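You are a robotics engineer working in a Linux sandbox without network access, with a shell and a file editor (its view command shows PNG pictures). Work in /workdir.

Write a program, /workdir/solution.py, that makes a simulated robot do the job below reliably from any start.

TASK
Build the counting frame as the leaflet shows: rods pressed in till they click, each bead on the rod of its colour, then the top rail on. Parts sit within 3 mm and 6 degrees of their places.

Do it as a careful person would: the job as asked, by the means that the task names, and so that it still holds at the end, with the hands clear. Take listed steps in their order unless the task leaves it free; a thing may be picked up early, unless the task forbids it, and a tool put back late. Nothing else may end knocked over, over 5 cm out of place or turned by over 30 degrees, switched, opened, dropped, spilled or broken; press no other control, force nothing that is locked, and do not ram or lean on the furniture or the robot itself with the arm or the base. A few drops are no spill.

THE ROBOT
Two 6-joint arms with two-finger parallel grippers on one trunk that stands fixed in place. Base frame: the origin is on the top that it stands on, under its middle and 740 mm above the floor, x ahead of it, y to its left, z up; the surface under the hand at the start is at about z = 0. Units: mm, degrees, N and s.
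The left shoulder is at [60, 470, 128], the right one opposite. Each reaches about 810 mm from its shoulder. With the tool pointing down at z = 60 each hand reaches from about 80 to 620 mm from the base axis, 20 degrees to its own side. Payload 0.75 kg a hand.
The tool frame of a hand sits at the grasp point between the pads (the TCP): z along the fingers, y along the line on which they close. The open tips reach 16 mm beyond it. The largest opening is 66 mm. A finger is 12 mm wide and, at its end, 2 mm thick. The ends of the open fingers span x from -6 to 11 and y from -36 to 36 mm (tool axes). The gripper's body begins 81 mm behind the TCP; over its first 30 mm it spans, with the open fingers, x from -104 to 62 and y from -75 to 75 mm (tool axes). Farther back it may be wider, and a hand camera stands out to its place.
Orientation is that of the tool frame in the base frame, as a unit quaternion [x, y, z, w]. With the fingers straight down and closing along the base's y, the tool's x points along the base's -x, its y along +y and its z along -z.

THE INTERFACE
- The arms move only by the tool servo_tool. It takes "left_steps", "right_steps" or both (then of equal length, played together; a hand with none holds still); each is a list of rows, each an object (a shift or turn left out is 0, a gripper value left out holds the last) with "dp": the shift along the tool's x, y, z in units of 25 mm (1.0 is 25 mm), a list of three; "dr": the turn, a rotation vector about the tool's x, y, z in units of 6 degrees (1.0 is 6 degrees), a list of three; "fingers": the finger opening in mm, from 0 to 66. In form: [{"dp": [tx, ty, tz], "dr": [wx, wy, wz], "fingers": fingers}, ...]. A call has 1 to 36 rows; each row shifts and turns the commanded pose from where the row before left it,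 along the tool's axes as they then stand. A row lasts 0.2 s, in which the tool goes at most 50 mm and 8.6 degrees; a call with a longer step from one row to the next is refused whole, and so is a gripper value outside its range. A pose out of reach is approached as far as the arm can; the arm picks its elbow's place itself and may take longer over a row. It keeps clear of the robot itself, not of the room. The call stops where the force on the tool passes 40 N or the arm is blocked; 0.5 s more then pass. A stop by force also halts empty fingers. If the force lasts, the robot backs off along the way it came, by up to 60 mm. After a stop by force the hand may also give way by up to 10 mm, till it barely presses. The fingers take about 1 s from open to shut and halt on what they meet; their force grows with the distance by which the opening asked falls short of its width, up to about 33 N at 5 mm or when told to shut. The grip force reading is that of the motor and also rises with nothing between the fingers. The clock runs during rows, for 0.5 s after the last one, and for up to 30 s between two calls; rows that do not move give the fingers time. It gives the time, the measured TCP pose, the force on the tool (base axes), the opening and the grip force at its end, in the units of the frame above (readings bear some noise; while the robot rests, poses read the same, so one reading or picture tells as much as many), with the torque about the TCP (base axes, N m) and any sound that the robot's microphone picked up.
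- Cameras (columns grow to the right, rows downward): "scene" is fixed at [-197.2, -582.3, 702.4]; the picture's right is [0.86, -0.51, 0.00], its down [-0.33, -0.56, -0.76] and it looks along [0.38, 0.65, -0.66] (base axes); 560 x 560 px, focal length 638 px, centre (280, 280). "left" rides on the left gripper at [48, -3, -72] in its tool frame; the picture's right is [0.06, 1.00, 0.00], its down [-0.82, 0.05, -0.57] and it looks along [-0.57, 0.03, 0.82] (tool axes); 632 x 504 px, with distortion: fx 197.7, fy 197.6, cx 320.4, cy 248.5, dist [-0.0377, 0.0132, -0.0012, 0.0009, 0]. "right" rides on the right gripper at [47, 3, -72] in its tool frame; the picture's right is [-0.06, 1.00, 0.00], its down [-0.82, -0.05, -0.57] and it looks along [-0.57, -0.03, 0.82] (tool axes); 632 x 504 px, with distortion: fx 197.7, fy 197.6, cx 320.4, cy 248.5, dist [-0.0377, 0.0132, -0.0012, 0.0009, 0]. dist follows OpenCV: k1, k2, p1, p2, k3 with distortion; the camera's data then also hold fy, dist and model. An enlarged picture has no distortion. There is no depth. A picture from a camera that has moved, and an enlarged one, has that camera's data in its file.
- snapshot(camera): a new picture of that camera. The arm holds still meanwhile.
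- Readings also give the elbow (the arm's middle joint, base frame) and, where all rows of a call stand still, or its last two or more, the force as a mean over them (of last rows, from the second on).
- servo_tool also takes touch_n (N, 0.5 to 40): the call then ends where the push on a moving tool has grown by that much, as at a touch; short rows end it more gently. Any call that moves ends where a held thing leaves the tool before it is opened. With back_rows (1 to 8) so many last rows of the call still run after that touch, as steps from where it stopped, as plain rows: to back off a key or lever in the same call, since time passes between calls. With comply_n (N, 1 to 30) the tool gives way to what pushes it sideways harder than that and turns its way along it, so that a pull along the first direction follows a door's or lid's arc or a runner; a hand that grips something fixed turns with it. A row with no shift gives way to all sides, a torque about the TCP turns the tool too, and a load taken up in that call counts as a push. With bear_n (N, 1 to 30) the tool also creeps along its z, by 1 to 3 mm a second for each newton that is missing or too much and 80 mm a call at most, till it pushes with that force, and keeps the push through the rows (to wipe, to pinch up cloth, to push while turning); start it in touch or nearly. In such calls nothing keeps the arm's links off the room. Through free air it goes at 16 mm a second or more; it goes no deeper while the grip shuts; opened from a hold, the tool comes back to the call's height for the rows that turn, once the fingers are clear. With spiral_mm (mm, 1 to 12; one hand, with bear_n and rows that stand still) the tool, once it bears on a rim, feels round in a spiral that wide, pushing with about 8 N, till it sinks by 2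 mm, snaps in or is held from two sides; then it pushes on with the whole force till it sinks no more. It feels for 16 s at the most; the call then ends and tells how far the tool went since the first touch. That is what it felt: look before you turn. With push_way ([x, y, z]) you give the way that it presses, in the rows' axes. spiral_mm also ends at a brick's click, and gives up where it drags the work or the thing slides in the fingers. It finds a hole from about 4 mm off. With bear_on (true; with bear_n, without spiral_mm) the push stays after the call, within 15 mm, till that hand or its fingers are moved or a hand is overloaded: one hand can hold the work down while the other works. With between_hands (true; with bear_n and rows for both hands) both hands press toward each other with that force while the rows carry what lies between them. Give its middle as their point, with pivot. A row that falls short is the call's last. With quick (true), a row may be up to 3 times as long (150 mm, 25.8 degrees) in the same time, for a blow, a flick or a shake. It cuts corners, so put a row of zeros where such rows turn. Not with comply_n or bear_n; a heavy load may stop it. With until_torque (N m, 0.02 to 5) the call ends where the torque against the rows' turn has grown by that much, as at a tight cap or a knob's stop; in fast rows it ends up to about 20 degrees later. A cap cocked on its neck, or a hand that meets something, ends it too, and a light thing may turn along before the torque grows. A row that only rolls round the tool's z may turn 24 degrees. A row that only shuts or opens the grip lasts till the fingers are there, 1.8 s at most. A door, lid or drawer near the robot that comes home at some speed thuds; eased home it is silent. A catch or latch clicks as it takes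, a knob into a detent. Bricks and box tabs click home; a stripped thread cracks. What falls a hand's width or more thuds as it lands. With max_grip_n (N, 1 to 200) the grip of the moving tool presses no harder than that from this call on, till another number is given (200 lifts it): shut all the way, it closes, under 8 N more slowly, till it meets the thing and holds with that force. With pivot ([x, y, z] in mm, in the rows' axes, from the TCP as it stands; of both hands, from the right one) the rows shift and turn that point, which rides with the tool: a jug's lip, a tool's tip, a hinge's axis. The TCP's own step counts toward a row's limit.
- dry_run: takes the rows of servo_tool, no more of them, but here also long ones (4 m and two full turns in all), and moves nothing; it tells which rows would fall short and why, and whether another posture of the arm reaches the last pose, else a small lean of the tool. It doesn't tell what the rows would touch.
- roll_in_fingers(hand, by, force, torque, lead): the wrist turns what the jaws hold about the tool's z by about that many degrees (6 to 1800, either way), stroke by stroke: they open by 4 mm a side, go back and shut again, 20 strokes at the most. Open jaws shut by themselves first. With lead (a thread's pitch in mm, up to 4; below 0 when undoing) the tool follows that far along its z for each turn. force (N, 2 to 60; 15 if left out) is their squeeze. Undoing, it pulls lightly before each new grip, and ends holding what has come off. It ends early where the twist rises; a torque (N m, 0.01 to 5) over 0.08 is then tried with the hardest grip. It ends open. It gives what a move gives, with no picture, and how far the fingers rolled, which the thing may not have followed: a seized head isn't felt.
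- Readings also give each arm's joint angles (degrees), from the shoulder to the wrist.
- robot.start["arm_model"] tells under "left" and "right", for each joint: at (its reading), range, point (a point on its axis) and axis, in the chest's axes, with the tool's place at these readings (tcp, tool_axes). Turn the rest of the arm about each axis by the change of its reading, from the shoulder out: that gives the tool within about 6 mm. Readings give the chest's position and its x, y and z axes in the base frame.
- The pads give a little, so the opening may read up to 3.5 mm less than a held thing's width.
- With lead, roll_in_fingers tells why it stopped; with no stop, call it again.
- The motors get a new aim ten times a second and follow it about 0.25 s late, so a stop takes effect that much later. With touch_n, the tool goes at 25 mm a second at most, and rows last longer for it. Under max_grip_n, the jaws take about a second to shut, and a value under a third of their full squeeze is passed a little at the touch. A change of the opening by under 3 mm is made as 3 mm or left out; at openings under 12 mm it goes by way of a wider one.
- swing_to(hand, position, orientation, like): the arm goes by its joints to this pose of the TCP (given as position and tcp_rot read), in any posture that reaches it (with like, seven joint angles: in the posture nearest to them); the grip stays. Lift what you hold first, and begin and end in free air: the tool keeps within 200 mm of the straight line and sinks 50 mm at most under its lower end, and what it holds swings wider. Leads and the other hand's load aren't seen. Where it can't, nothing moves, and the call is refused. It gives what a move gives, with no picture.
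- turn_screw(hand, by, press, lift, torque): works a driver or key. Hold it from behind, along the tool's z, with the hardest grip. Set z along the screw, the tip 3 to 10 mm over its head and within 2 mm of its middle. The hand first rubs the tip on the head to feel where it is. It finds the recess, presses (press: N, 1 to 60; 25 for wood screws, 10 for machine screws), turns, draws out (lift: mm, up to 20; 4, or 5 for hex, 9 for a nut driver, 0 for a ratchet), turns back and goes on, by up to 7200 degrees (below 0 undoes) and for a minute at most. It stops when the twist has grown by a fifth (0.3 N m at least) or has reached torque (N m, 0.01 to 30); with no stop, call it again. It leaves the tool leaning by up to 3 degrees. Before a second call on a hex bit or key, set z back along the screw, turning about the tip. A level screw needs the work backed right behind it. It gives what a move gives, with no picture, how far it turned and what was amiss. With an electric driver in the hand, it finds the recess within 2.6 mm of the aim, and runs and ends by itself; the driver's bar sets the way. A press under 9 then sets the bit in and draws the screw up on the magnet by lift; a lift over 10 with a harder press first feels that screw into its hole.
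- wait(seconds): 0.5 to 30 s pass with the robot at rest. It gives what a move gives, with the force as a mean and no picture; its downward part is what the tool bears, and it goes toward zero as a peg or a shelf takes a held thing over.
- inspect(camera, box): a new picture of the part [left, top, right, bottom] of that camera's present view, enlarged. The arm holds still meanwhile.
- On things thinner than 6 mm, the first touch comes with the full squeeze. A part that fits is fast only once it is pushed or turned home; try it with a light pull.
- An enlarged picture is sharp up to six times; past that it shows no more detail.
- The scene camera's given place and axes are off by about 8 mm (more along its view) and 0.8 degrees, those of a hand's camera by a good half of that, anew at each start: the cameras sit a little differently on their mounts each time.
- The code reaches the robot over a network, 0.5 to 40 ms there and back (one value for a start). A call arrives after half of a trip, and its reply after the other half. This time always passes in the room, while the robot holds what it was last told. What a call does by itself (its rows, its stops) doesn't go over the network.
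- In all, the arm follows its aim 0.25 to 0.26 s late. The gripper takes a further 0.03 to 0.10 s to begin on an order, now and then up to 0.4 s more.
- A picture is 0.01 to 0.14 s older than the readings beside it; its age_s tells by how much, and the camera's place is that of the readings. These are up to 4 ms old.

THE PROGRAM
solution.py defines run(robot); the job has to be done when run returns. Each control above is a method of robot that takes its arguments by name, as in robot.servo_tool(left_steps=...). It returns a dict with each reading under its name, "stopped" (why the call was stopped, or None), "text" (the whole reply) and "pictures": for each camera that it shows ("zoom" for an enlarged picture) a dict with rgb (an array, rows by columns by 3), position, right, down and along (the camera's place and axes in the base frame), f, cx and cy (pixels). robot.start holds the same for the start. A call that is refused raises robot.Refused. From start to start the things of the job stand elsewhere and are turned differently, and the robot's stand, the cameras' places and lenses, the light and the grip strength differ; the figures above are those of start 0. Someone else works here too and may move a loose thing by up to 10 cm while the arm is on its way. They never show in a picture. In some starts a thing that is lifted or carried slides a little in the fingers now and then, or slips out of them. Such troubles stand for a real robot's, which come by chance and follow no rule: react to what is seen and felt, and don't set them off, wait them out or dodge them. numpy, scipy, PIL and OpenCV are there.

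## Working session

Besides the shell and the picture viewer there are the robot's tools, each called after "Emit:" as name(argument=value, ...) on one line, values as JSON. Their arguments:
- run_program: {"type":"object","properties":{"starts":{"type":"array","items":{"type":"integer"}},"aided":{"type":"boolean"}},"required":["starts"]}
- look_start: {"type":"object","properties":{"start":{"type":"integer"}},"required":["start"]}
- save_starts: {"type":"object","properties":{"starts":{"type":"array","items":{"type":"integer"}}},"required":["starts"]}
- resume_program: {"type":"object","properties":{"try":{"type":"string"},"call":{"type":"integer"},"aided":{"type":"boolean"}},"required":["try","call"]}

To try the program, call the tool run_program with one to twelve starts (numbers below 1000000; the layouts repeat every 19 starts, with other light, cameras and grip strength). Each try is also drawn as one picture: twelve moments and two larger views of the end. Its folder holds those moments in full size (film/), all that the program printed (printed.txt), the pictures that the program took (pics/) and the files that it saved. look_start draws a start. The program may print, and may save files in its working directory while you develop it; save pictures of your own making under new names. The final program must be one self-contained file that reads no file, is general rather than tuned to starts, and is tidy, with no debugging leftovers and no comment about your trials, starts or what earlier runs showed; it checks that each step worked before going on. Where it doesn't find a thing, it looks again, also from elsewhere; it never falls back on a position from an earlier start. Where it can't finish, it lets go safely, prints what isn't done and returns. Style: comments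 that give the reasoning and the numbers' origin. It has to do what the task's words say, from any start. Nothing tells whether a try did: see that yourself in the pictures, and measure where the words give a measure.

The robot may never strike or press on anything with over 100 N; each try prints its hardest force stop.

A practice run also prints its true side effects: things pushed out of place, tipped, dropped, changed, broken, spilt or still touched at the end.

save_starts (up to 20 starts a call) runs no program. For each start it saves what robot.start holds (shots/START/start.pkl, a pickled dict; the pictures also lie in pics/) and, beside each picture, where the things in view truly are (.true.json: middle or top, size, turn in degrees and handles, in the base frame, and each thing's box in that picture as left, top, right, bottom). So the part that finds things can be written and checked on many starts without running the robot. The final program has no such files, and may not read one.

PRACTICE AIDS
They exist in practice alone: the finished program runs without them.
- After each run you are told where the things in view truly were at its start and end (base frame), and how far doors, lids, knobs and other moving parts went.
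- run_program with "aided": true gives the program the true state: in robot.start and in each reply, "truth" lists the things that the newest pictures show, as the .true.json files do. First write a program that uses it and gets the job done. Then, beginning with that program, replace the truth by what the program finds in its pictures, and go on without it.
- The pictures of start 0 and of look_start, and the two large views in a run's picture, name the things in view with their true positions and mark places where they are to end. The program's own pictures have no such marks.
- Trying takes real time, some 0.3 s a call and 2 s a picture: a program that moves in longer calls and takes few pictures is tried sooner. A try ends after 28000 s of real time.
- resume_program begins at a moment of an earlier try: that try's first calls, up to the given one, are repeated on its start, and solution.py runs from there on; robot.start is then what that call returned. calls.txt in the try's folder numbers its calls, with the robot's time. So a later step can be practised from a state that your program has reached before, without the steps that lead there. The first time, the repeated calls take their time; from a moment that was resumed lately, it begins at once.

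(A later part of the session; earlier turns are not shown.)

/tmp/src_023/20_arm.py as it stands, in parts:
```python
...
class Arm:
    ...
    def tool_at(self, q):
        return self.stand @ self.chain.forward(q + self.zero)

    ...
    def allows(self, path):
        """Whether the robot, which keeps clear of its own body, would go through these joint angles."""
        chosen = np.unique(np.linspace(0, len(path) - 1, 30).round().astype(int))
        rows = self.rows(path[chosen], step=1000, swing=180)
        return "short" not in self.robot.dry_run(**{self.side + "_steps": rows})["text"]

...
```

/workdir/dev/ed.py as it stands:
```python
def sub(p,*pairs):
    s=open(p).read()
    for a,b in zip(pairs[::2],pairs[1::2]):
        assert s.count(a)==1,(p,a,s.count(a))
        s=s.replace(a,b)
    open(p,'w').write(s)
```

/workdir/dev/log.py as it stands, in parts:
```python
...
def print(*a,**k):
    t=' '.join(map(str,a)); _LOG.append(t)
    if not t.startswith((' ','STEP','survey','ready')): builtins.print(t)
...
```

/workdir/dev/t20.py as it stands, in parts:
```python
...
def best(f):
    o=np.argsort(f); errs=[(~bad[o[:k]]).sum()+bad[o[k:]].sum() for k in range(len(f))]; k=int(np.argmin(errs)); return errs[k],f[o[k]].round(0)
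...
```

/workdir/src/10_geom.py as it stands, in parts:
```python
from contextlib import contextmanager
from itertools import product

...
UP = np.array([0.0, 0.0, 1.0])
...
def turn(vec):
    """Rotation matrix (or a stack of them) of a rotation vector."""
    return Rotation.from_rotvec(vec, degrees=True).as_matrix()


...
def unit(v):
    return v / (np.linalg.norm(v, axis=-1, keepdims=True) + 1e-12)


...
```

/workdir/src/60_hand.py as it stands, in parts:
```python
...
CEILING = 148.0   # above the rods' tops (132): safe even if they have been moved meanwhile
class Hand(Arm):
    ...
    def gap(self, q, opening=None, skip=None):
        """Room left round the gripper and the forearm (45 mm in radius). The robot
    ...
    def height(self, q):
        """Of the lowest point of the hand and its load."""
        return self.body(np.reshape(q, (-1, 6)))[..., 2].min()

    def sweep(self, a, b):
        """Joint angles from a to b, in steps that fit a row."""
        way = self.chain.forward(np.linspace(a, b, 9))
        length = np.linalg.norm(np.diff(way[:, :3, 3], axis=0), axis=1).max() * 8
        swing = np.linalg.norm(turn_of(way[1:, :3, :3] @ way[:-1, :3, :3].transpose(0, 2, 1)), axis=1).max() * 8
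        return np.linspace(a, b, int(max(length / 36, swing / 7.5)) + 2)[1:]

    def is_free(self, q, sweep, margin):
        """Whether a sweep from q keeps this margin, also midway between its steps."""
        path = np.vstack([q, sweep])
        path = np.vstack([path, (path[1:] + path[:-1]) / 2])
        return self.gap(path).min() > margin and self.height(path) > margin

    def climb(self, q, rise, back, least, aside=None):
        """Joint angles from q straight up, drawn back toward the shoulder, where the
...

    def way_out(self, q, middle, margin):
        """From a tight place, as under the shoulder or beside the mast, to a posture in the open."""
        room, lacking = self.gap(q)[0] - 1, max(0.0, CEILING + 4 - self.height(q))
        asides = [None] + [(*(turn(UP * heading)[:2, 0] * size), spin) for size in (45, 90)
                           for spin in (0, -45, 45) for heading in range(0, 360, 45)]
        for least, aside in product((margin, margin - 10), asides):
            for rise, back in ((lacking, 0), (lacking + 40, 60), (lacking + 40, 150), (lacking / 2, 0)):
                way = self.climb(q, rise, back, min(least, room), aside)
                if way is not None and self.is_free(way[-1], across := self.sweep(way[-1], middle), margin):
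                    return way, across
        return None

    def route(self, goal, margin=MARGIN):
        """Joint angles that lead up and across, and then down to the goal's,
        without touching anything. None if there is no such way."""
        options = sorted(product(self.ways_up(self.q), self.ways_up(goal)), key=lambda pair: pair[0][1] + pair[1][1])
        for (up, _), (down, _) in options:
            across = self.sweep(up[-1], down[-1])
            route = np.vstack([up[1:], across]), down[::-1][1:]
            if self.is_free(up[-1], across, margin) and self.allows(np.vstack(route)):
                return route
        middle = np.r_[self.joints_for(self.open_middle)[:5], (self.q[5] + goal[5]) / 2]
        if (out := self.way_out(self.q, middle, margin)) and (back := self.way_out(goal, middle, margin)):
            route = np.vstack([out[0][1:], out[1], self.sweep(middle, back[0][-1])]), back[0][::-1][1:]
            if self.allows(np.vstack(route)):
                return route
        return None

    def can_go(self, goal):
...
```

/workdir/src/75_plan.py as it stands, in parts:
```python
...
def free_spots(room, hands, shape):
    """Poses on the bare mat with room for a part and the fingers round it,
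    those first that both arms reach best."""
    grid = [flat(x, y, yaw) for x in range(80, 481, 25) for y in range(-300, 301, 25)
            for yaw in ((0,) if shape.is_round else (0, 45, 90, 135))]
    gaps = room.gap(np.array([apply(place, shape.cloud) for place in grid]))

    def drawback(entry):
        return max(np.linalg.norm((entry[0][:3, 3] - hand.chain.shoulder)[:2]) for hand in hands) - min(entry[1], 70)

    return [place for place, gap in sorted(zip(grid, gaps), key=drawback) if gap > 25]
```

Emit:
run_program(starts=[61,49,11,13,15,19])

```text
start 61: the program ran to its end; ended at 716 s after 769 calls; force stops 0; side effects: none; picture: runs/026_start61/film.png
truly, at the start (base frame, mm): counting frame base middle [190.0, 25.0, 14.0], turned 109.0 degrees; top rail middle [120.0, 320.0, 7.0], turned -53.0 degrees; bead middle [136.0, -226.0, 12.0], turned -79.0 degrees; bead middle [144.0, -282.0, 12.0], turned -79.0 degrees; bead middle [156.0, -336.0, 12.0], turned -79.0 degrees; bead middle [188.0, -213.0, 12.0], turned -79.0 degrees; bead middle [205.0, -267.0, 12.0], turned -79.0 degrees; bead middle [212.0, -328.0, 12.0], turned -79.0 degrees; bead middle [250.0, -201.0, 12.0], turned -79.0 degrees; bead middle [262.0, -261.0, 12.0], turned -79.0 degrees; bead middle [270.0, -315.0, 12.0], turned -79.0 degrees; rod middle [310.0, 336.0, 69.0], turned -88.0 degrees; rod middle [312.0, 286.0, 69.0], turned -88.0 degrees; rod middle [314.0, 236.0, 69.0], turned -88.0 degrees; leaflet middle [501.0, 41.0, 133.0], turned -78.0 degrees; bead tray middle [202.0, -270.0, 6.0], turned -79.0 degrees
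truly, at the end (base frame, mm): counting frame base middle [189.0, 26.0, 14.0], turned 109.0 degrees; top rail middle [189.0, 27.0, 123.0], turned -71.0 degrees; bead middle [169.0, 85.0, 81.0], turned -45.0 degrees; bead middle [209.0, -32.0, 51.0], turned -27.0 degrees; bead middle [189.0, 26.0, 51.0], turned -45.0 degrees; bead middle [209.0, -32.0, 36.0], turned -83.0 degrees; bead middle [168.0, 85.0, 51.0], turned -75.0 degrees; bead middle [168.0, 85.0, 66.0], turned -105.0 degrees; bead middle [188.0, 26.0, 36.0], turned -56.0 degrees; bead middle [168.0, 85.0, 36.0], turned -14.0 degrees; bead middle [209.0, -32.0, 66.0], turned -75.0 degrees; rod middle [168.0, 85.0, 70.0], turned -129.0 degrees; rod middle [189.0, 26.0, 70.0], turned -83.0 degrees; rod middle [209.0, -32.0, 70.0], turned -83.0 degrees; rod block middle [311.0, 287.0, 14.0], turned -88.0 degrees; bead tray middle [202.0, -270.0, 6.0], turned -79.0 degrees
Looking again: the left hand doesn't reach that far.
Looking again: the top rail can't be put on as it is held.
The counting frame is built.

start 49: the program ran to its end; ended at 685 s after 714 calls; force stops 0; side effects: none; picture: runs/026_start49/film.png
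truly, at the start (base frame, mm): counting frame base middle [215.0, 94.0, 14.0], turned 19.0 degrees; top rail middle [99.0, 301.0, 7.0], turned 117.0 degrees; bead middle [30.0, -171.0, 12.0], turned -59.0 degrees; bead middle [57.0, -221.0, 12.0], turned -59.0 degrees; bead middle [86.0, -268.0, 12.0], turned -59.0 degrees; bead middle [74.0, -141.0, 12.0], turned -59.0 degrees; bead middle [108.0, -186.0, 12.0], turned -59.0 degrees; bead middle [136.0, -241.0, 12.0], turned -59.0 degrees; bead middle [129.0, -108.0, 12.0], turned -59.0 degrees; bead middle [160.0, -161.0, 12.0], turned -59.0 degrees; bead middle [186.0, -209.0, 12.0], turned -59.0 degrees; rod middle [268.0, 348.0, 69.0], turned -108.0 degrees; rod middle [253.0, 301.0, 69.0], turned -108.0 degrees; rod middle [238.0, 253.0, 69.0], turned -108.0 degrees; leaflet middle [454.0, 28.0, 133.0], turned -94.0 degrees; rod block middle [253.0, 301.0, 14.0], turned -108.0 degrees
truly, at the end (base frame, mm): counting frame base middle [216.0, 94.0, 14.0], turned 17.0 degrees; top rail middle [216.0, 94.0, 123.0], turned -164.0 degrees; bead middle [275.0, 111.0, 66.0], turned -11.0 degrees; bead middle [157.0, 76.0, 66.0], turned -12.0 degrees; bead middle [216.0, 94.0, 51.0], turned -179.0 degrees; bead middle [157.0, 76.0, 36.0], turned 3.0 degrees; bead middle [276.0, 111.0, 51.0], turned -71.0 degrees; bead middle [275.0, 111.0, 81.0], turned -131.0 degrees; bead middle [216.0, 94.0, 36.0], turned 21.0 degrees; bead middle [276.0, 111.0, 36.0], turned -71.0 degrees; bead middle [157.0, 77.0, 51.0], turned -74.0 degrees; rod middle [275.0, 111.0, 70.0], turned -152.0 degrees; rod middle [216.0, 94.0, 70.0], turned -91.0 degrees; rod middle [156.0, 76.0, 70.0], turned -90.0 degrees; rod block middle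 [252.0, 302.0, 14.0], turned -108.0 degrees; bead tray middle [107.0, -190.0, 6.0], turned -59.0 degrees
The counting frame is built.

start 11: the program ran to its end; ended at 757 s after 778 calls; force stops 0; side effects: none; picture: runs/026_start11/film.png
truly, at the start (base frame, mm): counting frame base middle [215.0, 94.0, 14.0], turned 19.0 degrees; top rail middle [99.0, 301.0, 7.0], turned 117.0 degrees; bead middle [30.0, -171.0, 12.0], turned -59.0 degrees; bead middle [57.0, -221.0, 12.0], turned -59.0 degrees; bead middle [86.0, -268.0, 12.0], turned -59.0 degrees; bead middle [74.0, -141.0, 12.0], turned -59.0 degrees; bead middle [108.0, -186.0, 12.0], turned -59.0 degrees; bead middle [136.0, -241.0, 12.0], turned -59.0 degrees; bead middle [129.0, -108.0, 12.0], turned -59.0 degrees; bead middle [160.0, -161.0, 12.0], turned -59.0 degrees; bead middle [186.0, -209.0, 12.0], turned -59.0 degrees; rod middle [268.0, 348.0, 69.0], turned -108.0 degrees; rod middle [253.0, 301.0, 69.0], turned -108.0 degrees; rod middle [238.0, 253.0, 69.0], turned -108.0 degrees; leaflet middle [454.0, 28.0, 133.0], turned -94.0 degrees; rod block middle [253.0, 301.0, 14.0], turned -108.0 degrees
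truly, at the end (base frame, mm): counting frame base middle [216.0, 94.0, 14.0], turned 18.0 degrees; top rail middle [398.0, 299.0, 7.0], turned -1.0 degrees; bead middle [274.0, 113.0, 36.0], turned -39.0 degrees; bead middle [158.0, 74.0, 66.0], turned -10.0 degrees; bead middle [215.0, 94.0, 51.0], turned -177.0 degrees; bead middle [157.0, 74.0, 36.0], turned 5.0 degrees; bead middle [275.0, 113.0, 51.0], turned -88.0 degrees; bead middle [274.0, 113.0, 81.0], turned -131.0 degrees; bead middle [216.0, 93.0, 36.0], turned 38.0 degrees; bead middle [275.0, 113.0, 66.0], turned -9.0 degrees; bead middle [156.0, 74.0, 51.0], turned -70.0 degrees; rod middle [275.0, 113.0, 70.0], turned -150.0 degrees; rod middle [216.0, 94.0, 70.0], turned -87.0 degrees; rod middle [157.0, 74.0, 70.0], turned -87.0 degrees; rod block middle [250.0, 303.0, 14.0], turned -108.0 degrees; bead tray middle [109.0, -192.0, 6.0], turned -59.0 degrees
Looking again: the top rail isn't where it was.
Looking again: the left hand finds no free way.
Looking again: the left hand finds no free way.
Looking again: the left hand finds no free way.
Looking again: the left hand finds no free way.
Not done: top rail.

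start 13: the program ran to its end; ended at 607 s after 662 calls; force stops 0; side effects: none; picture: runs/026_start13/film.png
truly, at the start (base frame, mm): counting frame base middle [335.0, 45.0, 14.0], turned 167.0 degrees; top rail middle [227.0, 288.0, 7.0], turned 132.0 degrees; bead middle [153.0, -239.0, 12.0], turned -63.0 degrees; bead middle [176.0, -290.0, 12.0], turned -63.0 degrees; bead middle [202.0, -339.0, 12.0], turned -63.0 degrees; bead middle [199.0, -212.0, 12.0], turned -63.0 degrees; bead middle [230.0, -259.0, 12.0], turned -63.0 degrees; bead middle [254.0, -316.0, 12.0], turned -63.0 degrees; bead middle [255.0, -183.0, 12.0], turned -63.0 degrees; bead middle [283.0, -237.0, 12.0], turned -63.0 degrees; bead middle [306.0, -287.0, 12.0], turned -63.0 degrees; rod middle [412.0, 335.0, 69.0], turned -73.0 degrees; rod middle [426.0, 287.0, 69.0], turned -73.0 degrees; rod middle [441.0, 239.0, 69.0], turned -73.0 degrees; leaflet middle [619.0, -71.0, 133.0], turned -87.0 degrees; rod block middle [426.0, 287.0, 14.0], turned -73.0 degrees
truly, at the end (base frame, mm): counting frame base middle [338.0, 47.0, 14.0], turned 167.0 degrees; top rail middle [338.0, 47.0, 123.0], turned 167.0 degrees; bead middle [278.0, 60.0, 81.0], turned -59.0 degrees; bead middle [399.0, 33.0, 51.0], turned 178.0 degrees; bead middle [338.0, 47.0, 36.0], turned 125.0 degrees; bead middle [399.0, 33.0, 36.0], turned -122.0 degrees; bead middle [277.0, 61.0, 51.0], turned -120.0 degrees; bead middle [278.0, 61.0, 66.0], turned 75.0 degrees; bead middle [338.0, 47.0, 51.0], turned -165.0 degrees; bead middle [277.0, 60.0, 36.0], turned -63.0 degrees; bead middle [399.0, 33.0, 66.0], turned 0.0 degrees; rod middle [398.0, 34.0, 70.0], turned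 -100.0 degrees; rod middle [277.0, 61.0, 70.0], turned -85.0 degrees; rod middle [338.0, 47.0, 70.0], turned -55.0 degrees; rod block middle [425.0, 288.0, 14.0], turned -73.0 degrees; bead tray middle [228.0, -263.0, 6.0], turned -63.0 degrees
The counting frame is built.

start 15: the program ran to its end; ended at 662 s after 687 calls; force stops 0; side effects: none; picture: runs/026_start15/film.png
truly, at the start (base frame, mm): counting frame base middle [288.0, 64.0, 14.0], turned -60.0 degrees; top rail middle [146.0, 291.0, 7.0], turned -77.0 degrees; bead middle [312.0, -187.0, 12.0], turned -69.0 degrees; bead middle [329.0, -241.0, 12.0], turned -69.0 degrees; bead middle [350.0, -292.0, 12.0], turned -69.0 degrees; bead middle [361.0, -166.0, 12.0], turned -69.0 degrees; bead middle [386.0, -216.0, 12.0], turned -69.0 degrees; bead middle [404.0, -275.0, 12.0], turned -69.0 degrees; bead middle [420.0, -143.0, 12.0], turned -69.0 degrees; bead middle [441.0, -200.0, 12.0], turned -69.0 degrees; bead middle [459.0, -252.0, 12.0], turned -69.0 degrees; rod middle [391.0, 353.0, 69.0], turned -80.0 degrees; rod middle [399.0, 304.0, 69.0], turned -80.0 degrees; rod middle [407.0, 255.0, 69.0], turned -80.0 degrees; bead tray middle [384.0, -219.0, 6.0], turned -69.0 degrees; leaflet middle [584.0, 168.0, 133.0], turned -88.0 degrees
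truly, at the end (base frame, mm): counting frame base middle [296.0, 73.0, 14.0], turned -60.0 degrees; top rail middle [296.0, 73.0, 123.0], turned -60.0 degrees; bead middle [327.0, 20.0, 81.0], turned -51.0 degrees; bead middle [295.0, 74.0, 51.0], turned 167.0 degrees; bead middle [265.0, 127.0, 36.0], turned -163.0 degrees; bead middle [327.0, 20.0, 51.0], turned -66.0 degrees; bead middle [327.0, 20.0, 66.0], turned 47.0 degrees; bead middle [296.0, 73.0, 36.0], turned 23.0 degrees; bead middle [327.0, 20.0, 36.0], turned -31.0 degrees; bead middle [264.0, 126.0, 66.0], turned -11.0 degrees; rod middle [326.0, 20.0, 70.0], turned -126.0 degrees; rod middle [296.0, 73.0, 70.0], turned -81.0 degrees; rod middle [265.0, 127.0, 70.0], turned -81.0 degrees; rod block middle [396.0, 306.0, 14.0], turned -81.0 degrees; bead tray middle [384.0, -219.0, 6.0], turned -69.0 degrees
The counting frame is built.

start 19: the program ran to its end; ended at 580 s after 641 calls; force stops 0; side effects: none; picture: runs/026_start19/film.png
truly, at the start (base frame, mm): counting frame base middle [137.0, 50.0, 14.0], turned 110.0 degrees; top rail middle [-34.0, 193.0, 7.0], turned 153.0 degrees; bead middle [190.0, -144.0, 12.0], turned -104.0 degrees; bead middle [173.0, -197.0, 12.0], turned -104.0 degrees; bead middle [161.0, -251.0, 12.0], turned -104.0 degrees; bead middle [242.0, -154.0, 12.0], turned -104.0 degrees; bead middle [235.0, -210.0, 12.0], turned -104.0 degrees; bead middle [215.0, -268.0, 12.0], turned -104.0 degrees; bead middle [304.0, -170.0, 12.0], turned -104.0 degrees; bead middle [289.0, -228.0, 12.0], turned -104.0 degrees; bead middle [273.0, -281.0, 12.0], turned -104.0 degrees; rod middle [286.0, 268.0, 69.0], turned -90.0 degrees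; rod middle [286.0, 218.0, 69.0], turned -90.0 degrees; rod middle [287.0, 168.0, 69.0], turned -90.0 degrees; leaflet middle [470.0, 106.0, 133.0], turned -91.0 degrees; rod block middle [286.0, 218.0, 14.0], turned -90.0 degrees
truly, at the end (base frame, mm): counting frame base middle [138.0, 51.0, 14.0], turned 110.0 degrees; top rail middle [138.0, 51.0, 123.0], turned 110.0 degrees; bead middle [117.0, 109.0, 81.0], turned -98.0 degrees; bead middle [160.0, -7.0, 51.0], turned -25.0 degrees; bead middle [138.0, 51.0, 36.0], turned -85.0 degrees; bead middle [160.0, -6.0, 36.0], turned -97.0 degrees; bead middle [117.0, 109.0, 51.0], turned -37.0 degrees; bead middle [117.0, 109.0, 36.0], turned -97.0 degrees; bead middle [138.0, 52.0, 51.0], turned -54.0 degrees; bead middle [117.0, 110.0, 66.0], turned -8.0 degrees; bead middle [160.0, -7.0, 66.0], turned -68.0 degrees; rod middle [117.0, 109.0, 70.0], turned -129.0 degrees; rod middle [138.0, 51.0, 70.0], turned -99.0 degrees; rod middle [160.0, -7.0, 70.0], turned -83.0 degrees; rod block middle [285.0, 220.0, 14.0], turned -89.0 degrees; bead tray middle [231.0, -212.0, 6.0], turned -104.0 degrees
The counting frame is built.
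```

```bash
cd /workdir && grep -n "STEP top rail" -A60 runs/026_start11/log.txt | cut -c1-330; echo ------; grep -n "STEP top rail" -A60 runs/026_start61/log.txt | cut -c1-330
```

```text
125:STEP top rail t 641.0
126-  pick top rail left lean 10 at [106.5  301.55   0.  ] [ 73. -10. 147.   2.  55.  10.]
127-Looking again: the top rail isn't where it was.
128-survey: [('base', [224.0, 94.0, 0.0]), ('rod block', [258.0, 304.0, 0.0]), ('top rail', [76.0, 367.0, 0.0])]
129:STEP top rail t 668.5
130-   !! refused ['do', 'fetch'] [ 78. -28. 161.  -5.  39.  21.]
131-   !! refused ['do', 'fetch'] [ 78. -34. 155.  -0.  61.  16.]
132-   !! refused ['do', 'fetch'] [ 78. -27. 160.  -1.  49.  16.]
133-  pick top rail left lean 20 at [ 75.83 367.25   0.  ] [ 72.  -9. 148.   4.  62.   8.]
134-   [107] locate top rail: sup 0.74 d [ 0.73 -0.38 -0.27] [ 0.01  0.01 -0.1 ]
135-   trim True [-0.11 -0.19 -0.64] [ 0.71  0.07 -0.15]
136-   !! refused ['do', 'fetch', 'lay_aside', 'travel'] [ 64.  32.  79.  11.  53. 149.]
137-Looking again: the left hand finds no free way.
138-   !! refused ['survey'] [ 80. -18.  90.   8. 111.  83.]
139-   !! refused ['survey'] [ 51.  -6.  77.  -0. 110.  51.]
140-   !! refused ['survey'] [ 45.  -0.  73. -13.  96.  42.]
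141-   !! refused ['survey', 'travel'] [  8. -21.  92.   0. 111.   8.]
142-Looking again: the left hand finds no free way.
143-   !! refused ['survey'] [ 80. -18.  90.   8. 111.  83.]
144-   !! refused ['survey'] [ 51.  -6.  77.  -0. 110.  51.]
145-   !! refused ['survey'] [ 45.  -0.  73. -13.  96.  42.]
146-   !! refused ['survey', 'travel'] [  8. -21.  92.   0. 111.   8.]
147-Looking again: the left hand finds no free way.
148-   !! refused ['survey'] [ 80. -18.  90.   8. 111.  83.]
149-   !! refused ['survey'] [ 51.  -6.  77.  -0. 110.  51.]
150-   !! refused ['survey'] [ 45.  -0.  73. -13.  96.  42.]
151-   !! refused ['survey', 'travel'] [  8. -21.  92.   0. 111.   8.]
152-Looking again: the left hand finds no free way.
153-   !! refused ['set_down'] [ 54. -16. 144.  17.  66.  45.]
154-   !! refused ['set_down'] [ 49. -13. 141.  16.  67.  41.]
155-   !! refused ['set_down'] [102.  -3. 132. -12.  71. -26.]
156-   !! refused ['set_down'] [ 73.   2. 125.   9.  73.  24.]
157-   !! refused ['set_down'] [ 61. -19. 147.  25.  51.  91.]
158-   !! refused ['set_down'] [ 92.   0. 128. -15.  70. -35.]
159-   !! refused ['set_down'] [ 63.  -4. 132.  20.  64.  53.]
160-   !! refused ['set_down'] [ 59. -12. 141.  25.  51.  88.]
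161-   !! refused ['set_down'] [104.  -3. 132. -23.  61. -63.]
162-   [109] grip: NONE
163-   lower 1.7 click False F [-2.5  1.9  6.9] lat/z/Fz/est: 0.4/5/1/1 0.4/2/4/-1 0.5/1/4/-1 0.1/1/6/3 0.5/1/7/6 tilt [ 0.4   0.18 -0.28]
164-Not done: top rail.
------
120:STEP top rail t 552.0
121-  pick top rail left lean 20 at [114.45 321.15   0.  ] [ 64.  -6. 144.   5.  60.   9.]
122-   [97] locate top rail: sup 1.00 d [ 0.13 -0.78 -0.03] [-0.02  0.04 -0.07]
123-   trim True [-0.58  0.42 -0.33] [ 0.76  0.38 -0.2 ]
124-   [98] locate base: sup 0.51 d [-0.01  0.79  0.03] [0.16 0.06 0.09]
125-   [99] grip: sup 0.88 d [ 1.04 -0.12  0.8 ] [-0.43 -9.35 -0.02] tip [ 2.18 -0.18  0.89] w 25.2 g 22.0
126-Looking again: the left hand doesn't reach that far.
127-survey: [('base', [184.0, 27.0, 0.0]), ('top rail', [114.0, 321.0, -0.0])]
128:STEP top rail t 600.2
129-   [107] grip: sup 0.92 d [0.23 0.01 0.12] [-0.12  0.25 -0.05] tip [ 0.2  -0.01  0.12] w 25.2 g 22.2
130-   lower 1.1 click False F [-5.1  5.3  6.4] lat/z/Fz/est: 0.8/4/4/-4 1.0/3/2/-4 0.5/2/4/-6 0.7/1/4/-4 0.4/0/8/0 0.4/0/6/9 tilt [ 0.29  0.18 -0.63]
131-Looking again: the top rail can't be put on as it is held.
132-survey: [('base', [185.0, 27.0, 0.0]), ('rod block', [306.0, 288.0, 0.0]), ('top rail', [81.0, 300.0, 0.0])]
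133:STEP top rail t 655.5
134-  pick top rail left lean 0 at [ 80.87 299.97   0.  ] [ 83. -19. 154.   1.  43.  82.]
135-   [115] locate top rail: sup 0.92 d [-0.01 -0.5   0.2 ] [-0.    0.13  0.05]
136-   trim True [ 0.25 -0.62  0.02] [ 0.29  0.04 -0.11]
137-   [116] locate base: sup 0.55 d [-0.01  0.73 -0.05] [0.1  0.03 0.04]
138-   [117] grip: sup 0.83 d [-0.31 -0.08  1.45] [-0.3   0.09 -0.04] tip [-0.32 -0.12  1.45] w 25.2 g 21.8
139-   trim True [-0.47  0.5   0.71] [ 0.1  -0.09 -0.1 ]
140-   lower 0.6 click False F [-2.8  6.7 -0.4] lat/z/Fz/est: 0.7/19/5/2 0.6/15/2/0 0.5/13/5/1 0.8/9/-4/-1 0.4/6/-4/-2 0.4/6/-0/0 tilt [-0.47 -0.27 -0.14]
141-   lower 5.3 click False F [-0.4  3.7 15.8] lat/z/Fz/est: 0.5/3/0/1 0.9/0/-2/-1 0.9/0/1/2 0.8/0/4/5 0.8/0/5/8 0.6/0/20/10 0.7/0/16/14 tilt [ 0.27 -0.19 -0.19]
142-   [118] locate base: sup 0.77 d [-0.25  0.08  0.14] [ 0.06  0.04 -0.  ]
143-   [119] locate top rail: sup 0.80 d [ 0.27 -0.69  0.28] [ 0.01  0.07 -0.23]
144-The counting frame is built.
```

View /workdir/runs/026_start11/film.png

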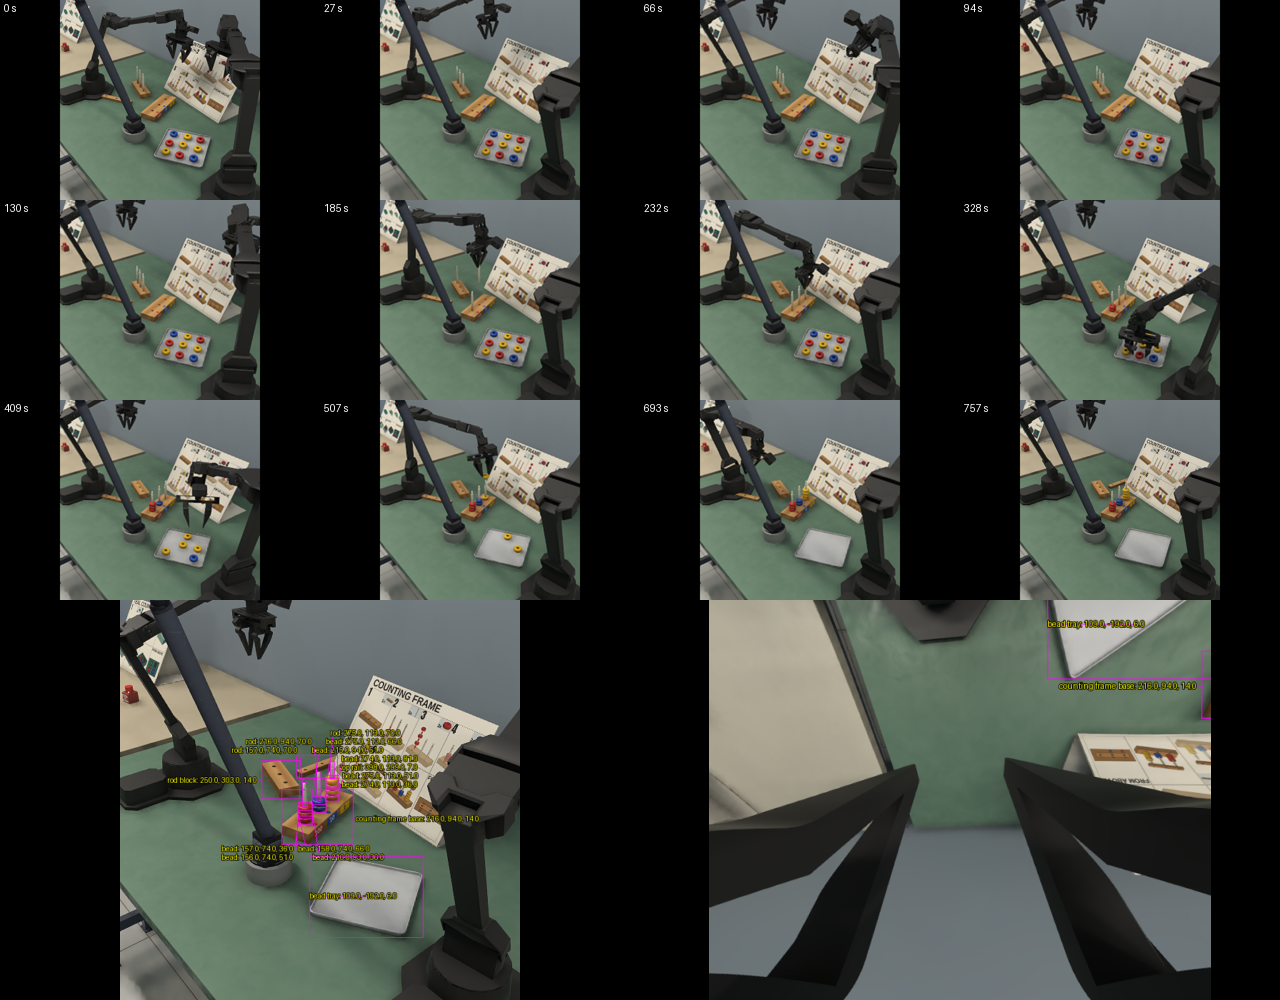

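```bash
cd /workdir && ls runs | wc -l; grep -h "Looking again\|Not " runs/02[0-46]*/printed.txt | sed 's/red\|blue\|yellow/C/g' | sort | uniq -c | sort -rn; grep -l "left the tool" runs/*/log.txt runs/*/printed.txt runs/*/calls.txt 2>/dev/null; cat dev/t32.py; cat dev/ed.py
```

```text
75
     13 Looking again: the left hand finds no free way.
     11 Looking again: the base isn't where it was.
      6 Looking again: the C bead at the C dot can't be put on as it is held.
      5 Looking again: the C bead isn't where it was.
      4 Not done: top rail.
      2 Looking again: the top rail slipped out of the fingers.
      2 Looking again: the top rail isn't where it was.
      2 Looking again: the right hand finds no free way.
      2 Looking again: the left hand doesn't reach that far.
      1 Not done: C bead at the C dot, C bead at the C dot, C bead at the C dot, C bead at the C dot, C bead at the C dot, C bead at the C dot, top rail.
      1 Not cleaC away: there is no room to set the top rail down.
      1 Looking again: the top rail met no seat.
      1 Looking again: the top rail can't be put on as it is held.
      1 Looking again: the right hand's sights of the base don't agree.
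runs/022_start23/log.txt
runs/024_start35/log.txt
from lib import *
from t11 import layout,tp
def which(h,q):
    B,Pp=h.room.boxes,h.room.parts; out={}; q=np.reshape(q,(-1,6)); h.room.parts=[]
    for n in list(B):
        h.room.boxes={n:B[n]}
        out[n+'/body']=h.room.gap(h.body(q)).min(); out[n+'/fore']=h.room.gap(h.chain.forearm(q)).min()-45
    h.room.boxes={}; out['shoulder']=h.gap(q).min()
    for p in Pp: h.room.parts=[p]; out[str(p)]=h.room.gap(h.body(q)).min()
    h.room.boxes,h.room.parts=B,Pp; k=min(out,key=out.get); return k,round(out[k])
def scene(L,side):
    S=pickle.load(open(f'shots/{L}/start.pkl','rb')); room=Room(); h=Hand(Fake(S),side,room); h.allows=lambda p:True
    return h,room
if __name__=='__main__':
    h,room=scene(11,'right'); room.put_tray(flat(116,-188,30)); base=Part(BASE,flat(226,95,19)); room.parts=[base]+[Part(ROD,base.place@pose(pos=(x,0,8))) for x in(-62,0,62)]
    b=Part(BEAD,flat(39.6,-171,0,4)); b.held=inv(BEAD.grasp(0)); h.part=b; h.width=32
    h.q=h.joints_for(shifted(h.tool_at(np.array([95,5,128,-4,51,6.])),UP*30)); print(h.tool[:3,3],which(h,h.q))
    for w,c in h.ways_up(h.q): print('   ',c,h.tool_at(w[-1])[:3,3].round(),which(h,w[-1]))
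    for s in free_spots(room,[h,Hand(h.robot,'left',room)],BEAD)[:4]:
        sc,way=best_drop(h,b,b.held,s,40); g=h.joints_for(shifted(way@inv(b.held),UP*40)); print(s[:3,3],sc,g.round(),which(h,g),h.route(g) is not None,len(h.ways_up(g)))
    top=h.ways_up(h.q)[1][0][-1]; mid=np.r_[h.joints_for(h.open_middle)[:5],20]; print(top.round(),mid.round())
    for q in np.linspace(top,mid,8): print(h.tool_at(q)[:3,3].round(),which(h,q))
    import time
    for L,rail,block,base,q in((4,flat(178,341,120),flat(305,287,92),flat(186,26,109),[49,-10,147,-1,52,-7]),(4,flat(114,321,127),flat(305,287,92),flat(186,26,109),[65,-6,144,5,60,9]),(11,flat(107,301,117),flat(260,303,72),flat(226,95,19),[73,-10,147,2,55,10])):
        h,room=scene(L,'left'); base=Part(BASE,base); room.parts=[base,Part(BLOCK,block)]+[Part(ROD,base.place@pose(pos=(x,0,8))) for x in(-62,0,62)]
        r=Part(RAIL,rail); T=h.tool_at(np.array(q,float)); r.held=inv(T)@rail; h.part=r; h.width=25; h.q=h.joints_for(shifted(T,UP*30))
        st=leaflet_steps()[-1]; sc,way=best_drop(h,r,r.held,st.seat(base.place,st.free),st.rise); v=view_past_rail(h,shifted(way@inv(r.held),UP*st.rise),base.place)
        t=time.time(); R=h.route(h.joints_for(v)); print('rail',which(h,h.q),R is not None,time.time()-t)
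        if R is not None:
            for q in np.vstack(R)[:14:2]: print('    ',h.tool_at(q)[:3,3].round(),round(q[5]),which(h,q))
def sub(p,*pairs):
    s=open(p).read()
    for a,b in zip(pairs[::2],pairs[1::2]):
        assert s.count(a)==1,(p,a,s.count(a))
        s=s.replace(a,b)
    open(p,'w').write(s)
```

```bash
cd /workdir && tail -n +690 runs/026_start11/calls.txt | cut -c1-260 | head -40; ls runs/026_start11
```

```text
690 653.8 s dry_run
691 654.5 s swing_to
692 654.5 s dry_run
693 656.2 s servo_tool
694 656.2 s snapshot
695 657.0 s swing_to
696 657.0 s dry_run
697 659.5 s servo_tool
698 659.6 s dry_run
699 660.3 s swing_to
700 660.3 s dry_run
701 663.0 s servo_tool
702 663.0 s snapshot
703 663.1 s dry_run
704 663.8 s swing_to
705 663.8 s dry_run
706 666.0 s servo_tool
707 666.0 s snapshot
708 666.0 s dry_run
709 666.7 s swing_to
710 666.8 s dry_run
711 668.5 s servo_tool
712 668.5 s snapshot
713 684.7 s swing_to
714 684.7 s dry_run
715 687.2 s servo_tool
716 687.3 s dry_run
717 687.3 s dry_run
718 687.8 s dry_run
719 687.8 s dry_run
720 687.8 s dry_run
721 689.0 s dry_run
722 689.0 s dry_run
723 689.1 s dry_run
724 689.1 s dry_run
725 689.8 s servo_tool
726 690.5 s swing_to
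727 690.5 s dry_run
728 693.2 s servo_tool
729 693.2 s snapshot
calls.txt
film
film.png
log.txt
moves.pkl
pics
pics.pkl
printed.txt
solution.py
```

```bash
cd /workdir && grep -B6 -A4 "left the tool" runs/022_start23/log.txt runs/024_start35/log.txt | cut -c1-260; echo; grep -h "grip:" runs/02[2-46]*/log.txt | python -c "
import sys,re
import numpy as np
for l in sys.stdin:
    m=re.search(r'sup ([\d.]+) d \[(.*?)\] \[(.*?)\].* w ([\d.]+)',l)
    if m:
        d=np.array(m[2].split(),float); r=np.array(m[3].split(),float)
        if np.abs(d).max()>3.2 or np.abs(r).max()>7: print(l.strip()[:150])
" | head -50
```

```text
runs/022_start23/log.txt-   lower 0.5 click False F [0.8 6.7 5.6] lat/z/Fz/est: 0.4/22/-1/-0 0.3/17/-3/-1 0.4/17/6/2 0.6/10/2/-1 0.6/8/4/1 0.6/2/-1/-1 0.1/0/6/2 tilt [-0.17 -0.08 -0.03]
runs/022_start23/log.txt-   [97] locate base: sup 0.59 d [ 0.65 -0.18 -0.24] [ 0.07  0.03 -0.12]
runs/022_start23/log.txt-STEP top rail t 545.0
runs/022_start23/log.txt-  pick top rail left lean 20 at [114.25 320.65   0.  ] [ 65.  -6. 144.   5.  60.   9.]
runs/022_start23/log.txt-   [100] locate top rail: sup 1.00 d [-0.55 -0.39 -0.22] [-0.04  0.03 -0.01]
runs/022_start23/log.txt-   trim True [-0.01  0.47 -0.02] [0.67 0.4  0.03]
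runs/022_start23/log.txt:   !! send ['do', 'mount', 'thread', 'aim', 'travel', 'follow'] False stopped in row 4 (left hand): the held thing left the tool; the commanded pose is now the measured one [] t 565.5 [116.06 315.66 146.7 ]
runs/022_start23/log.txt-Looking again: the top rail slipped out of the fingers.
runs/022_start23/log.txt-survey: [('base', [186.0, 26.0, 0.0]), ('rod block', [306.0, 288.0, 0.0]), ('top rail', [115.0, 293.0, 0.0])]
runs/022_start23/log.txt-STEP top rail t 587.0
runs/022_start23/log.txt-  pick top rail left lean 0 at [115.26 293.09   0.  ] [ 73. -16. 151.   1.  43.   5.]
--
runs/024_start35/log.txt-   lower -1.3 click False F [-2.6  2.2  3.2] lat/z/Fz/est: 0.4/24/-1/-0 0.2/22/-1/-2 0.2/21/3/1 0.3/20/3/3 0.6/18/5/3 0.9/15/2/1 0.2/14/4/1 0.1/13/1/2 0.2/10/4/1 0.3/9/2/2 0.5/8/5/4 1.0/4/4/-0 0.5/2/2/-2 0.5/1/4/1 0.9/-1/3/-1 tilt [ 0.
runs/024_start35/log.txt-   [110] locate base: sup 0.62 d [ 1.06  0.59 -0.2 ] [-0.03  0.03  0.79]
runs/024_start35/log.txt-STEP top rail t 843.8
runs/024_start35/log.txt-  pick top rail left lean 0 at [333.71 -45.42   0.  ] [ 62.  57.  37.   0.  88. -28.]
runs/024_start35/log.txt-   [113] locate top rail: sup 1.00 d [-0.34 -1.31  0.41] [ 0.04 -0.03 -0.02]
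runs/024_start35/log.txt-   trim True [ 0.17 -0.13 -0.76] [-0.53 -0.64 -0.23]
runs/024_start35/log.txt:   !! send ['do', 'fetch', 'shift', 'follow'] False stopped in row 5 (left hand): the held thing left the tool; the commanded pose is now the measured one [] t 859.4 [332.44 -44.84  46.21]
runs/024_start35/log.txt-Looking again: the top rail slipped out of the fingers.
runs/024_start35/log.txt-survey: [('base', [213.0, 244.0, 0.0]), ('rod block', [331.0, 243.0, 0.0]), ('top rail', [334.0, -44.0, 0.0])]
runs/024_start35/log.txt-STEP top rail t 883.7
runs/024_start35/log.txt-  pick top rail left lean 0 at [334.06 -44.11   0.  ] [ 62.  57.  38.   0.  87. -26.]

[25] grip: sup 0.75 d [-5.53 -0.05  6.43] [-0.04 -2.69  0.  ] tip [-1.69 -0.11  6.52] w 8.6 g 26.4
[96] grip: sup 0.67 d [ 1.87 -0.06 -4.19] [-0.35  2.1   0.  ] tip [ 1.59 -0.1  -4.19] w 31.8 g 28.7
[86] grip: sup 0.92 d [ 0.28  0.13 -4.33] [-0.1   2.31  0.  ] tip [-0.03  0.12 -4.33] w 32.0 g 23.3
[128] grip: sup 0.17 d [-0.12 -0.14 -4.31] [-0.3  -0.02 -1.48] tip [-0.12 -0.17 -4.31] w 25.2 g 28.5
[126] grip: sup 0.80 d [ 1.16 -0.08  1.99] [ -0.45 -13.53  -0.74] tip [ 2.8  -0.14  2.18] w 25.2 g 21.6
[122] grip: sup 0.84 d [0.34 0.28 0.41] [-0.27 -7.54 -0.07] tip [1.26 0.25 0.47] w 25.2 g 28.5
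[102] grip: sup 0.87 d [1.57 0.18 1.34] [-0.12 -8.13 -0.01] tip [2.56 0.16 1.41] w 25.2 g 28.7
[99] grip: sup 0.88 d [ 1.04 -0.12  0.8 ] [-0.43 -9.35 -0.02] tip [ 2.18 -0.18  0.89] w 25.2 g 22.0
```

```bash
cd /workdir && cp -r src /tmp/src_026 && export PYTHONPATH=dev:$PYTHONPATH && python - <<'EOF'
from ed import sub
sub('src/60_hand.py',
'''    def way_out(self, q, middle, margin):
        """From a tight place, as under the shoulder or beside the mast, to a posture in the open."""
        room, lacking = self.gap(q)[0] - 1, max(0.0, CEILING + 4 - self.height(q))
        asides = [None] + [(*(turn(UP * heading)[:2, 0] * size), spin) for size in (45, 90)
                           for spin in (0, -45, 45) for heading in range(0, 360, 45)]
        for least, aside in product((margin, margin - 10), asides):
            for rise, back in ((lacking, 0), (lacking + 40, 60), (lacking + 40, 150), (lacking / 2, 0)):
                way = self.climb(q, rise, back, min(least, room), aside)
                if way is not None and self.is_free(way[-1], across := self.sweep(way[-1], middle), margin):
                    return way, across
        return None
''',
'''    def ways_out(self, q, middle, margin):
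        """Ways from a tight place, as under the shoulder or beside the mast, to a
        posture in the open; those first that lead away from the arm's own foot."""
        room, lacking = self.gap(q)[0] - 1, max(0.0, CEILING + 4 - self.height(q))
        outward = unit((self.tool_at(q)[:3, 3] - self.chain.shoulder) * [1, 1, 0])
        asides = [None] + [(*(turn(UP * heading) @ outward * size)[:2], spin) for spin in (0, -45, 45)
                           for heading in (0, 45, -45, 90, -90, 135, -135, 180) for size in (45, 90)]
        for least, aside in product((margin, margin - 10), asides):
            for rise, back in ((lacking, 0), (lacking + 40, 60), (lacking + 40, 150), (lacking / 2, 0)):
                way = self.climb(q, rise, back, min(least, room), aside)
                if way is not None and self.is_free(way[-1], across := self.sweep(way[-1], middle), margin):
                    yield way, across
                    break
''',
'''        if (out := self.way_out(self.q, middle, margin)) and (back := self.way_out(goal, middle, margin)):
            route = np.vstack([out[0][1:], out[1], self.sweep(middle, back[0][-1])]), back[0][::-1][1:]
            if self.allows(np.vstack(route)):
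                return route
        return None
''',
'''        outs = (np.vstack([way[1:], across]) for way, across in islice(self.ways_out(self.q, middle, margin), 20))
        if (out := next(filter(self.allows, outs), None)) is not None:
            for way, _ in islice(self.ways_out(goal, middle, margin), 4):
                route = np.vstack([out, self.sweep(middle, way[-1])]), way[::-1][1:]
                if self.allows(np.vstack(route)):
                    return route
        return None
''')
sub('src/10_geom.py','from itertools import product','from itertools import islice, product')
sub('src/75_plan.py',
'''    those first that both arms reach best."""''','''    those first that are handiest: some 330 mm from these arms' shoulders."""''',
'''        return max(np.linalg.norm((entry[0][:3, 3] - hand.chain.shoulder)[:2]) for hand in hands) - min(entry[1], 70)
''','''        place, gap = entry
        return max(abs(np.linalg.norm((place[:3, 3] - hand.chain.shoulder)[:2]) - 330) for hand in hands) - min(gap, 70)
''')
EOF
./mk.sh; cat dev/t11.py | head -40; cat dev/mp.py
```

```text
from lib import *
import json,time,os
def layout(s):
    T={}
    for f in glob.glob(f'/workdir/shots/{s}/**/*.true.json',recursive=True):
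        J=json.load(open(f)); J=J if isinstance(J,list) else J.get('things',J)
        for t in J:
            l=T.setdefault(t['name'],[])
            if all(np.linalg.norm(np.subtract(t['centre'],u['centre']))>5 for u in l): l.append(t)
    return T
def tp(t): return flat(t['centre'][0],t['centre'][1],t['yaw'],t['foot_top_z'][0])
if __name__=='__main__':
  for s in range(19):
    S=pickle.load(open(f'shots/{s}/start.pkl','rb')); T=layout(s); room=Room(); H=[Hand(Fake(S),x,room) for x in('left','right')]
    if 'counting frame base' not in T: print(s,'no base'); continue
    base=Part(BASE,tp(T['counting frame base'][0])); room.parts.append(base)
    loose=[Part(sh,tp(t)) for n,sh in(('rod',ROD),('bead',BEAD),('top rail',RAIL)) for t in T.get(n,[])]; room.parts+=loose
    for t in T.get('rod block',[]): room.parts.append(Part(BLOCK,tp(t)))
    for t in T.get('bead tray',[]): room.put_tray(tp(t))
    for t in T.get('leaflet',[]): room.put_leaflet(tp(t)@flat(0,-95,0))
    out=[]; t0=time.time()
    for st in leaflet_steps():
        c=[p for p in loose if p.shape is st.shape]
        if not c: out.append('?'); continue
        if st.shape is BEAD: c=c[:1]
        goal=st.seat(base.place,st.free); pl=best_carry(H,c,goal,st.rise)
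        if pl is None:
            part=c[0]; o='NONE'
            for n,spot in enumerate(free_spots(room,H,st.shape)[:12]):
                a=best_carry(H,c,spot,40,False); b=a and best_carry(H,[Part(st.shape,spot)],goal,st.rise)
                if b: o=f"relay{n}({a[0].side[0]}{angle_between(a[3][:3,2],-UP):.0f},{inv(a[3])[0,3]:.0f})"; break
            out.append(o)
        else:
            h,part,way,held,_=pl; out.append(f"{h.side[0]}{angle_between(held[:3,2],-UP):.0f}")
        loose.remove(part); part.place=st.seat(base.place,st.ends)
    print(s,base.place[:2,3],' '.join(out),'t %.1f'%(time.time()-t0))
from lib import *
P=load(sys.argv[1].split('/')[-1]); sel=sys.argv[4:]; ims=[]
def chosen(i,e):
    for s in sel:
        if '-' in s and s[0].isdigit():
            a,b=s.split('-')
            if int(a)<=i<=int(b): return True
        elif s==str(i) or (not s.isdigit() and s in e['tag']): return True
    return not sel
for i,e in enumerate(P):
    if not chosen(i,e): continue
    im=np.ascontiguousarray(e['rgb'][...,::-1])
    if 'fit' in e:
        class F: pose=e['fit']
        sh=SH[e['shape']]; draw(im,topic(e),F,sh.held_outline if e.get('held') else sh.outline)
    cv2.putText(im,f"{i} {e['tag']}",(5,20),0,0.7,(255,255,255),2); ims.append(im)
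mont(ims,'/workdir/v/a.png',int(sys.argv[2]),float(sys.argv[3]))
```

Emit:
resume_program(try="026_start11", call=1)

```text
start 11: the program ran to its end; ended at 1 s after 0 calls; force stops 0; side effects: none; picture: runs/027_start11/film.png
truly, at the start (base frame, mm): counting frame base middle [215.0, 94.0, 14.0], turned 19.0 degrees; top rail middle [99.0, 301.0, 7.0], turned 117.0 degrees; bead middle [30.0, -171.0, 12.0], turned -59.0 degrees; bead middle [57.0, -221.0, 12.0], turned -59.0 degrees; bead middle [86.0, -268.0, 12.0], turned -59.0 degrees; bead middle [74.0, -141.0, 12.0], turned -59.0 degrees; bead middle [108.0, -186.0, 12.0], turned -59.0 degrees; bead middle [136.0, -241.0, 12.0], turned -59.0 degrees; bead middle [129.0, -108.0, 12.0], turned -59.0 degrees; bead middle [160.0, -161.0, 12.0], turned -59.0 degrees; bead middle [186.0, -209.0, 12.0], turned -59.0 degrees; rod middle [268.0, 348.0, 69.0], turned -108.0 degrees; rod middle [253.0, 301.0, 69.0], turned -108.0 degrees; rod middle [238.0, 253.0, 69.0], turned -108.0 degrees; leaflet middle [454.0, 28.0, 133.0], turned -94.0 degrees; rod block middle [253.0, 301.0, 14.0], turned -108.0 degrees
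truly, at the end (base frame, mm): counting frame base middle [215.0, 94.0, 14.0], turned 19.0 degrees; top rail middle [99.0, 301.0, 7.0], turned 117.0 degrees; bead middle [30.0, -171.0, 12.0], turned -59.0 degrees; bead middle [57.0, -221.0, 12.0], turned -59.0 degrees; bead middle [86.0, -268.0, 12.0], turned -59.0 degrees; bead middle [74.0, -141.0, 12.0], turned -59.0 degrees; bead middle [108.0, -186.0, 12.0], turned -59.0 degrees; bead middle [136.0, -241.0, 12.0], turned -59.0 degrees; bead middle [129.0, -108.0, 12.0], turned -59.0 degrees; bead middle [160.0, -161.0, 12.0], turned -59.0 degrees; bead middle [186.0, -209.0, 12.0], turned -59.0 degrees; rod middle [268.0, 348.0, 69.0], turned -108.0 degrees; rod middle [253.0, 301.0, 69.0], turned -108.0 degrees; rod middle [238.0, 253.0, 69.0], turned -108.0 degrees; leaflet middle [454.0, 28.0, 133.0], turned -94.0 degrees; rod block middle [253.0, 301.0, 14.0], turned -108.0 degrees
Traceback (most recent call last):
  File "solution.py", line 1698, in run
    try: _run(robot)
         ~~~~^^^^^^^
  File "solution.py", line 1636, in run
    job = Job(robot)
  File "solution.py", line 1313, in __init__
    self.hands = [Hand(robot, side, self.room) for side in ("left", "right")]
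                  ~~~~^^^^^^^^^^^^^^^^^^^^^^^^
  File "solution.py", line 889, in __init__
    super().__init__(robot, side)
    ~~~~~~~~~~~~~~~~^^^^^^^^^^^^^
  File "solution.py", line 188, in __init__
    camera = robot.start["pictures"][side]
             ~~~~~~~~~~~~~~~~~~~~~~~^^^^^^
KeyError: 'left'
```

Emit:
run_program(starts=[11])

```text
start 11: the program ran to its end; ended at 677 s after 709 calls; force stops 0; side effects: none; picture: runs/028_start11/film.png
truly, at the start (base frame, mm): counting frame base middle [215.0, 94.0, 14.0], turned 19.0 degrees; top rail middle [99.0, 301.0, 7.0], turned 117.0 degrees; bead middle [30.0, -171.0, 12.0], turned -59.0 degrees; bead middle [57.0, -221.0, 12.0], turned -59.0 degrees; bead middle [86.0, -268.0, 12.0], turned -59.0 degrees; bead middle [74.0, -141.0, 12.0], turned -59.0 degrees; bead middle [108.0, -186.0, 12.0], turned -59.0 degrees; bead middle [136.0, -241.0, 12.0], turned -59.0 degrees; bead middle [129.0, -108.0, 12.0], turned -59.0 degrees; bead middle [160.0, -161.0, 12.0], turned -59.0 degrees; bead middle [186.0, -209.0, 12.0], turned -59.0 degrees; rod middle [268.0, 348.0, 69.0], turned -108.0 degrees; rod middle [253.0, 301.0, 69.0], turned -108.0 degrees; rod middle [238.0, 253.0, 69.0], turned -108.0 degrees; leaflet middle [454.0, 28.0, 133.0], turned -94.0 degrees; rod block middle [253.0, 301.0, 14.0], turned -108.0 degrees
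truly, at the end (base frame, mm): counting frame base middle [216.0, 95.0, 14.0], turned 19.0 degrees; top rail middle [216.0, 95.0, 123.0], turned -161.0 degrees; bead middle [274.0, 115.0, 66.0], turned -9.0 degrees; bead middle [157.0, 75.0, 66.0], turned -10.0 degrees; bead middle [216.0, 95.0, 51.0], turned -176.0 degrees; bead middle [157.0, 74.0, 36.0], turned 5.0 degrees; bead middle [275.0, 115.0, 36.0], turned -87.0 degrees; bead middle [274.0, 114.0, 81.0], turned -130.0 degrees; bead middle [216.0, 95.0, 36.0], turned 35.0 degrees; bead middle [274.0, 115.0, 51.0], turned -39.0 degrees; bead middle [157.0, 74.0, 51.0], turned -85.0 degrees; rod middle [275.0, 115.0, 70.0], turned -150.0 degrees; rod middle [216.0, 95.0, 70.0], turned -86.0 degrees; rod middle [157.0, 74.0, 70.0], turned -86.0 degrees; rod block middle [252.0, 302.0, 14.0], turned -108.0 degrees; bead tray middle [108.0, -190.0, 6.0], turned -59.0 degrees
The counting frame is built.
```

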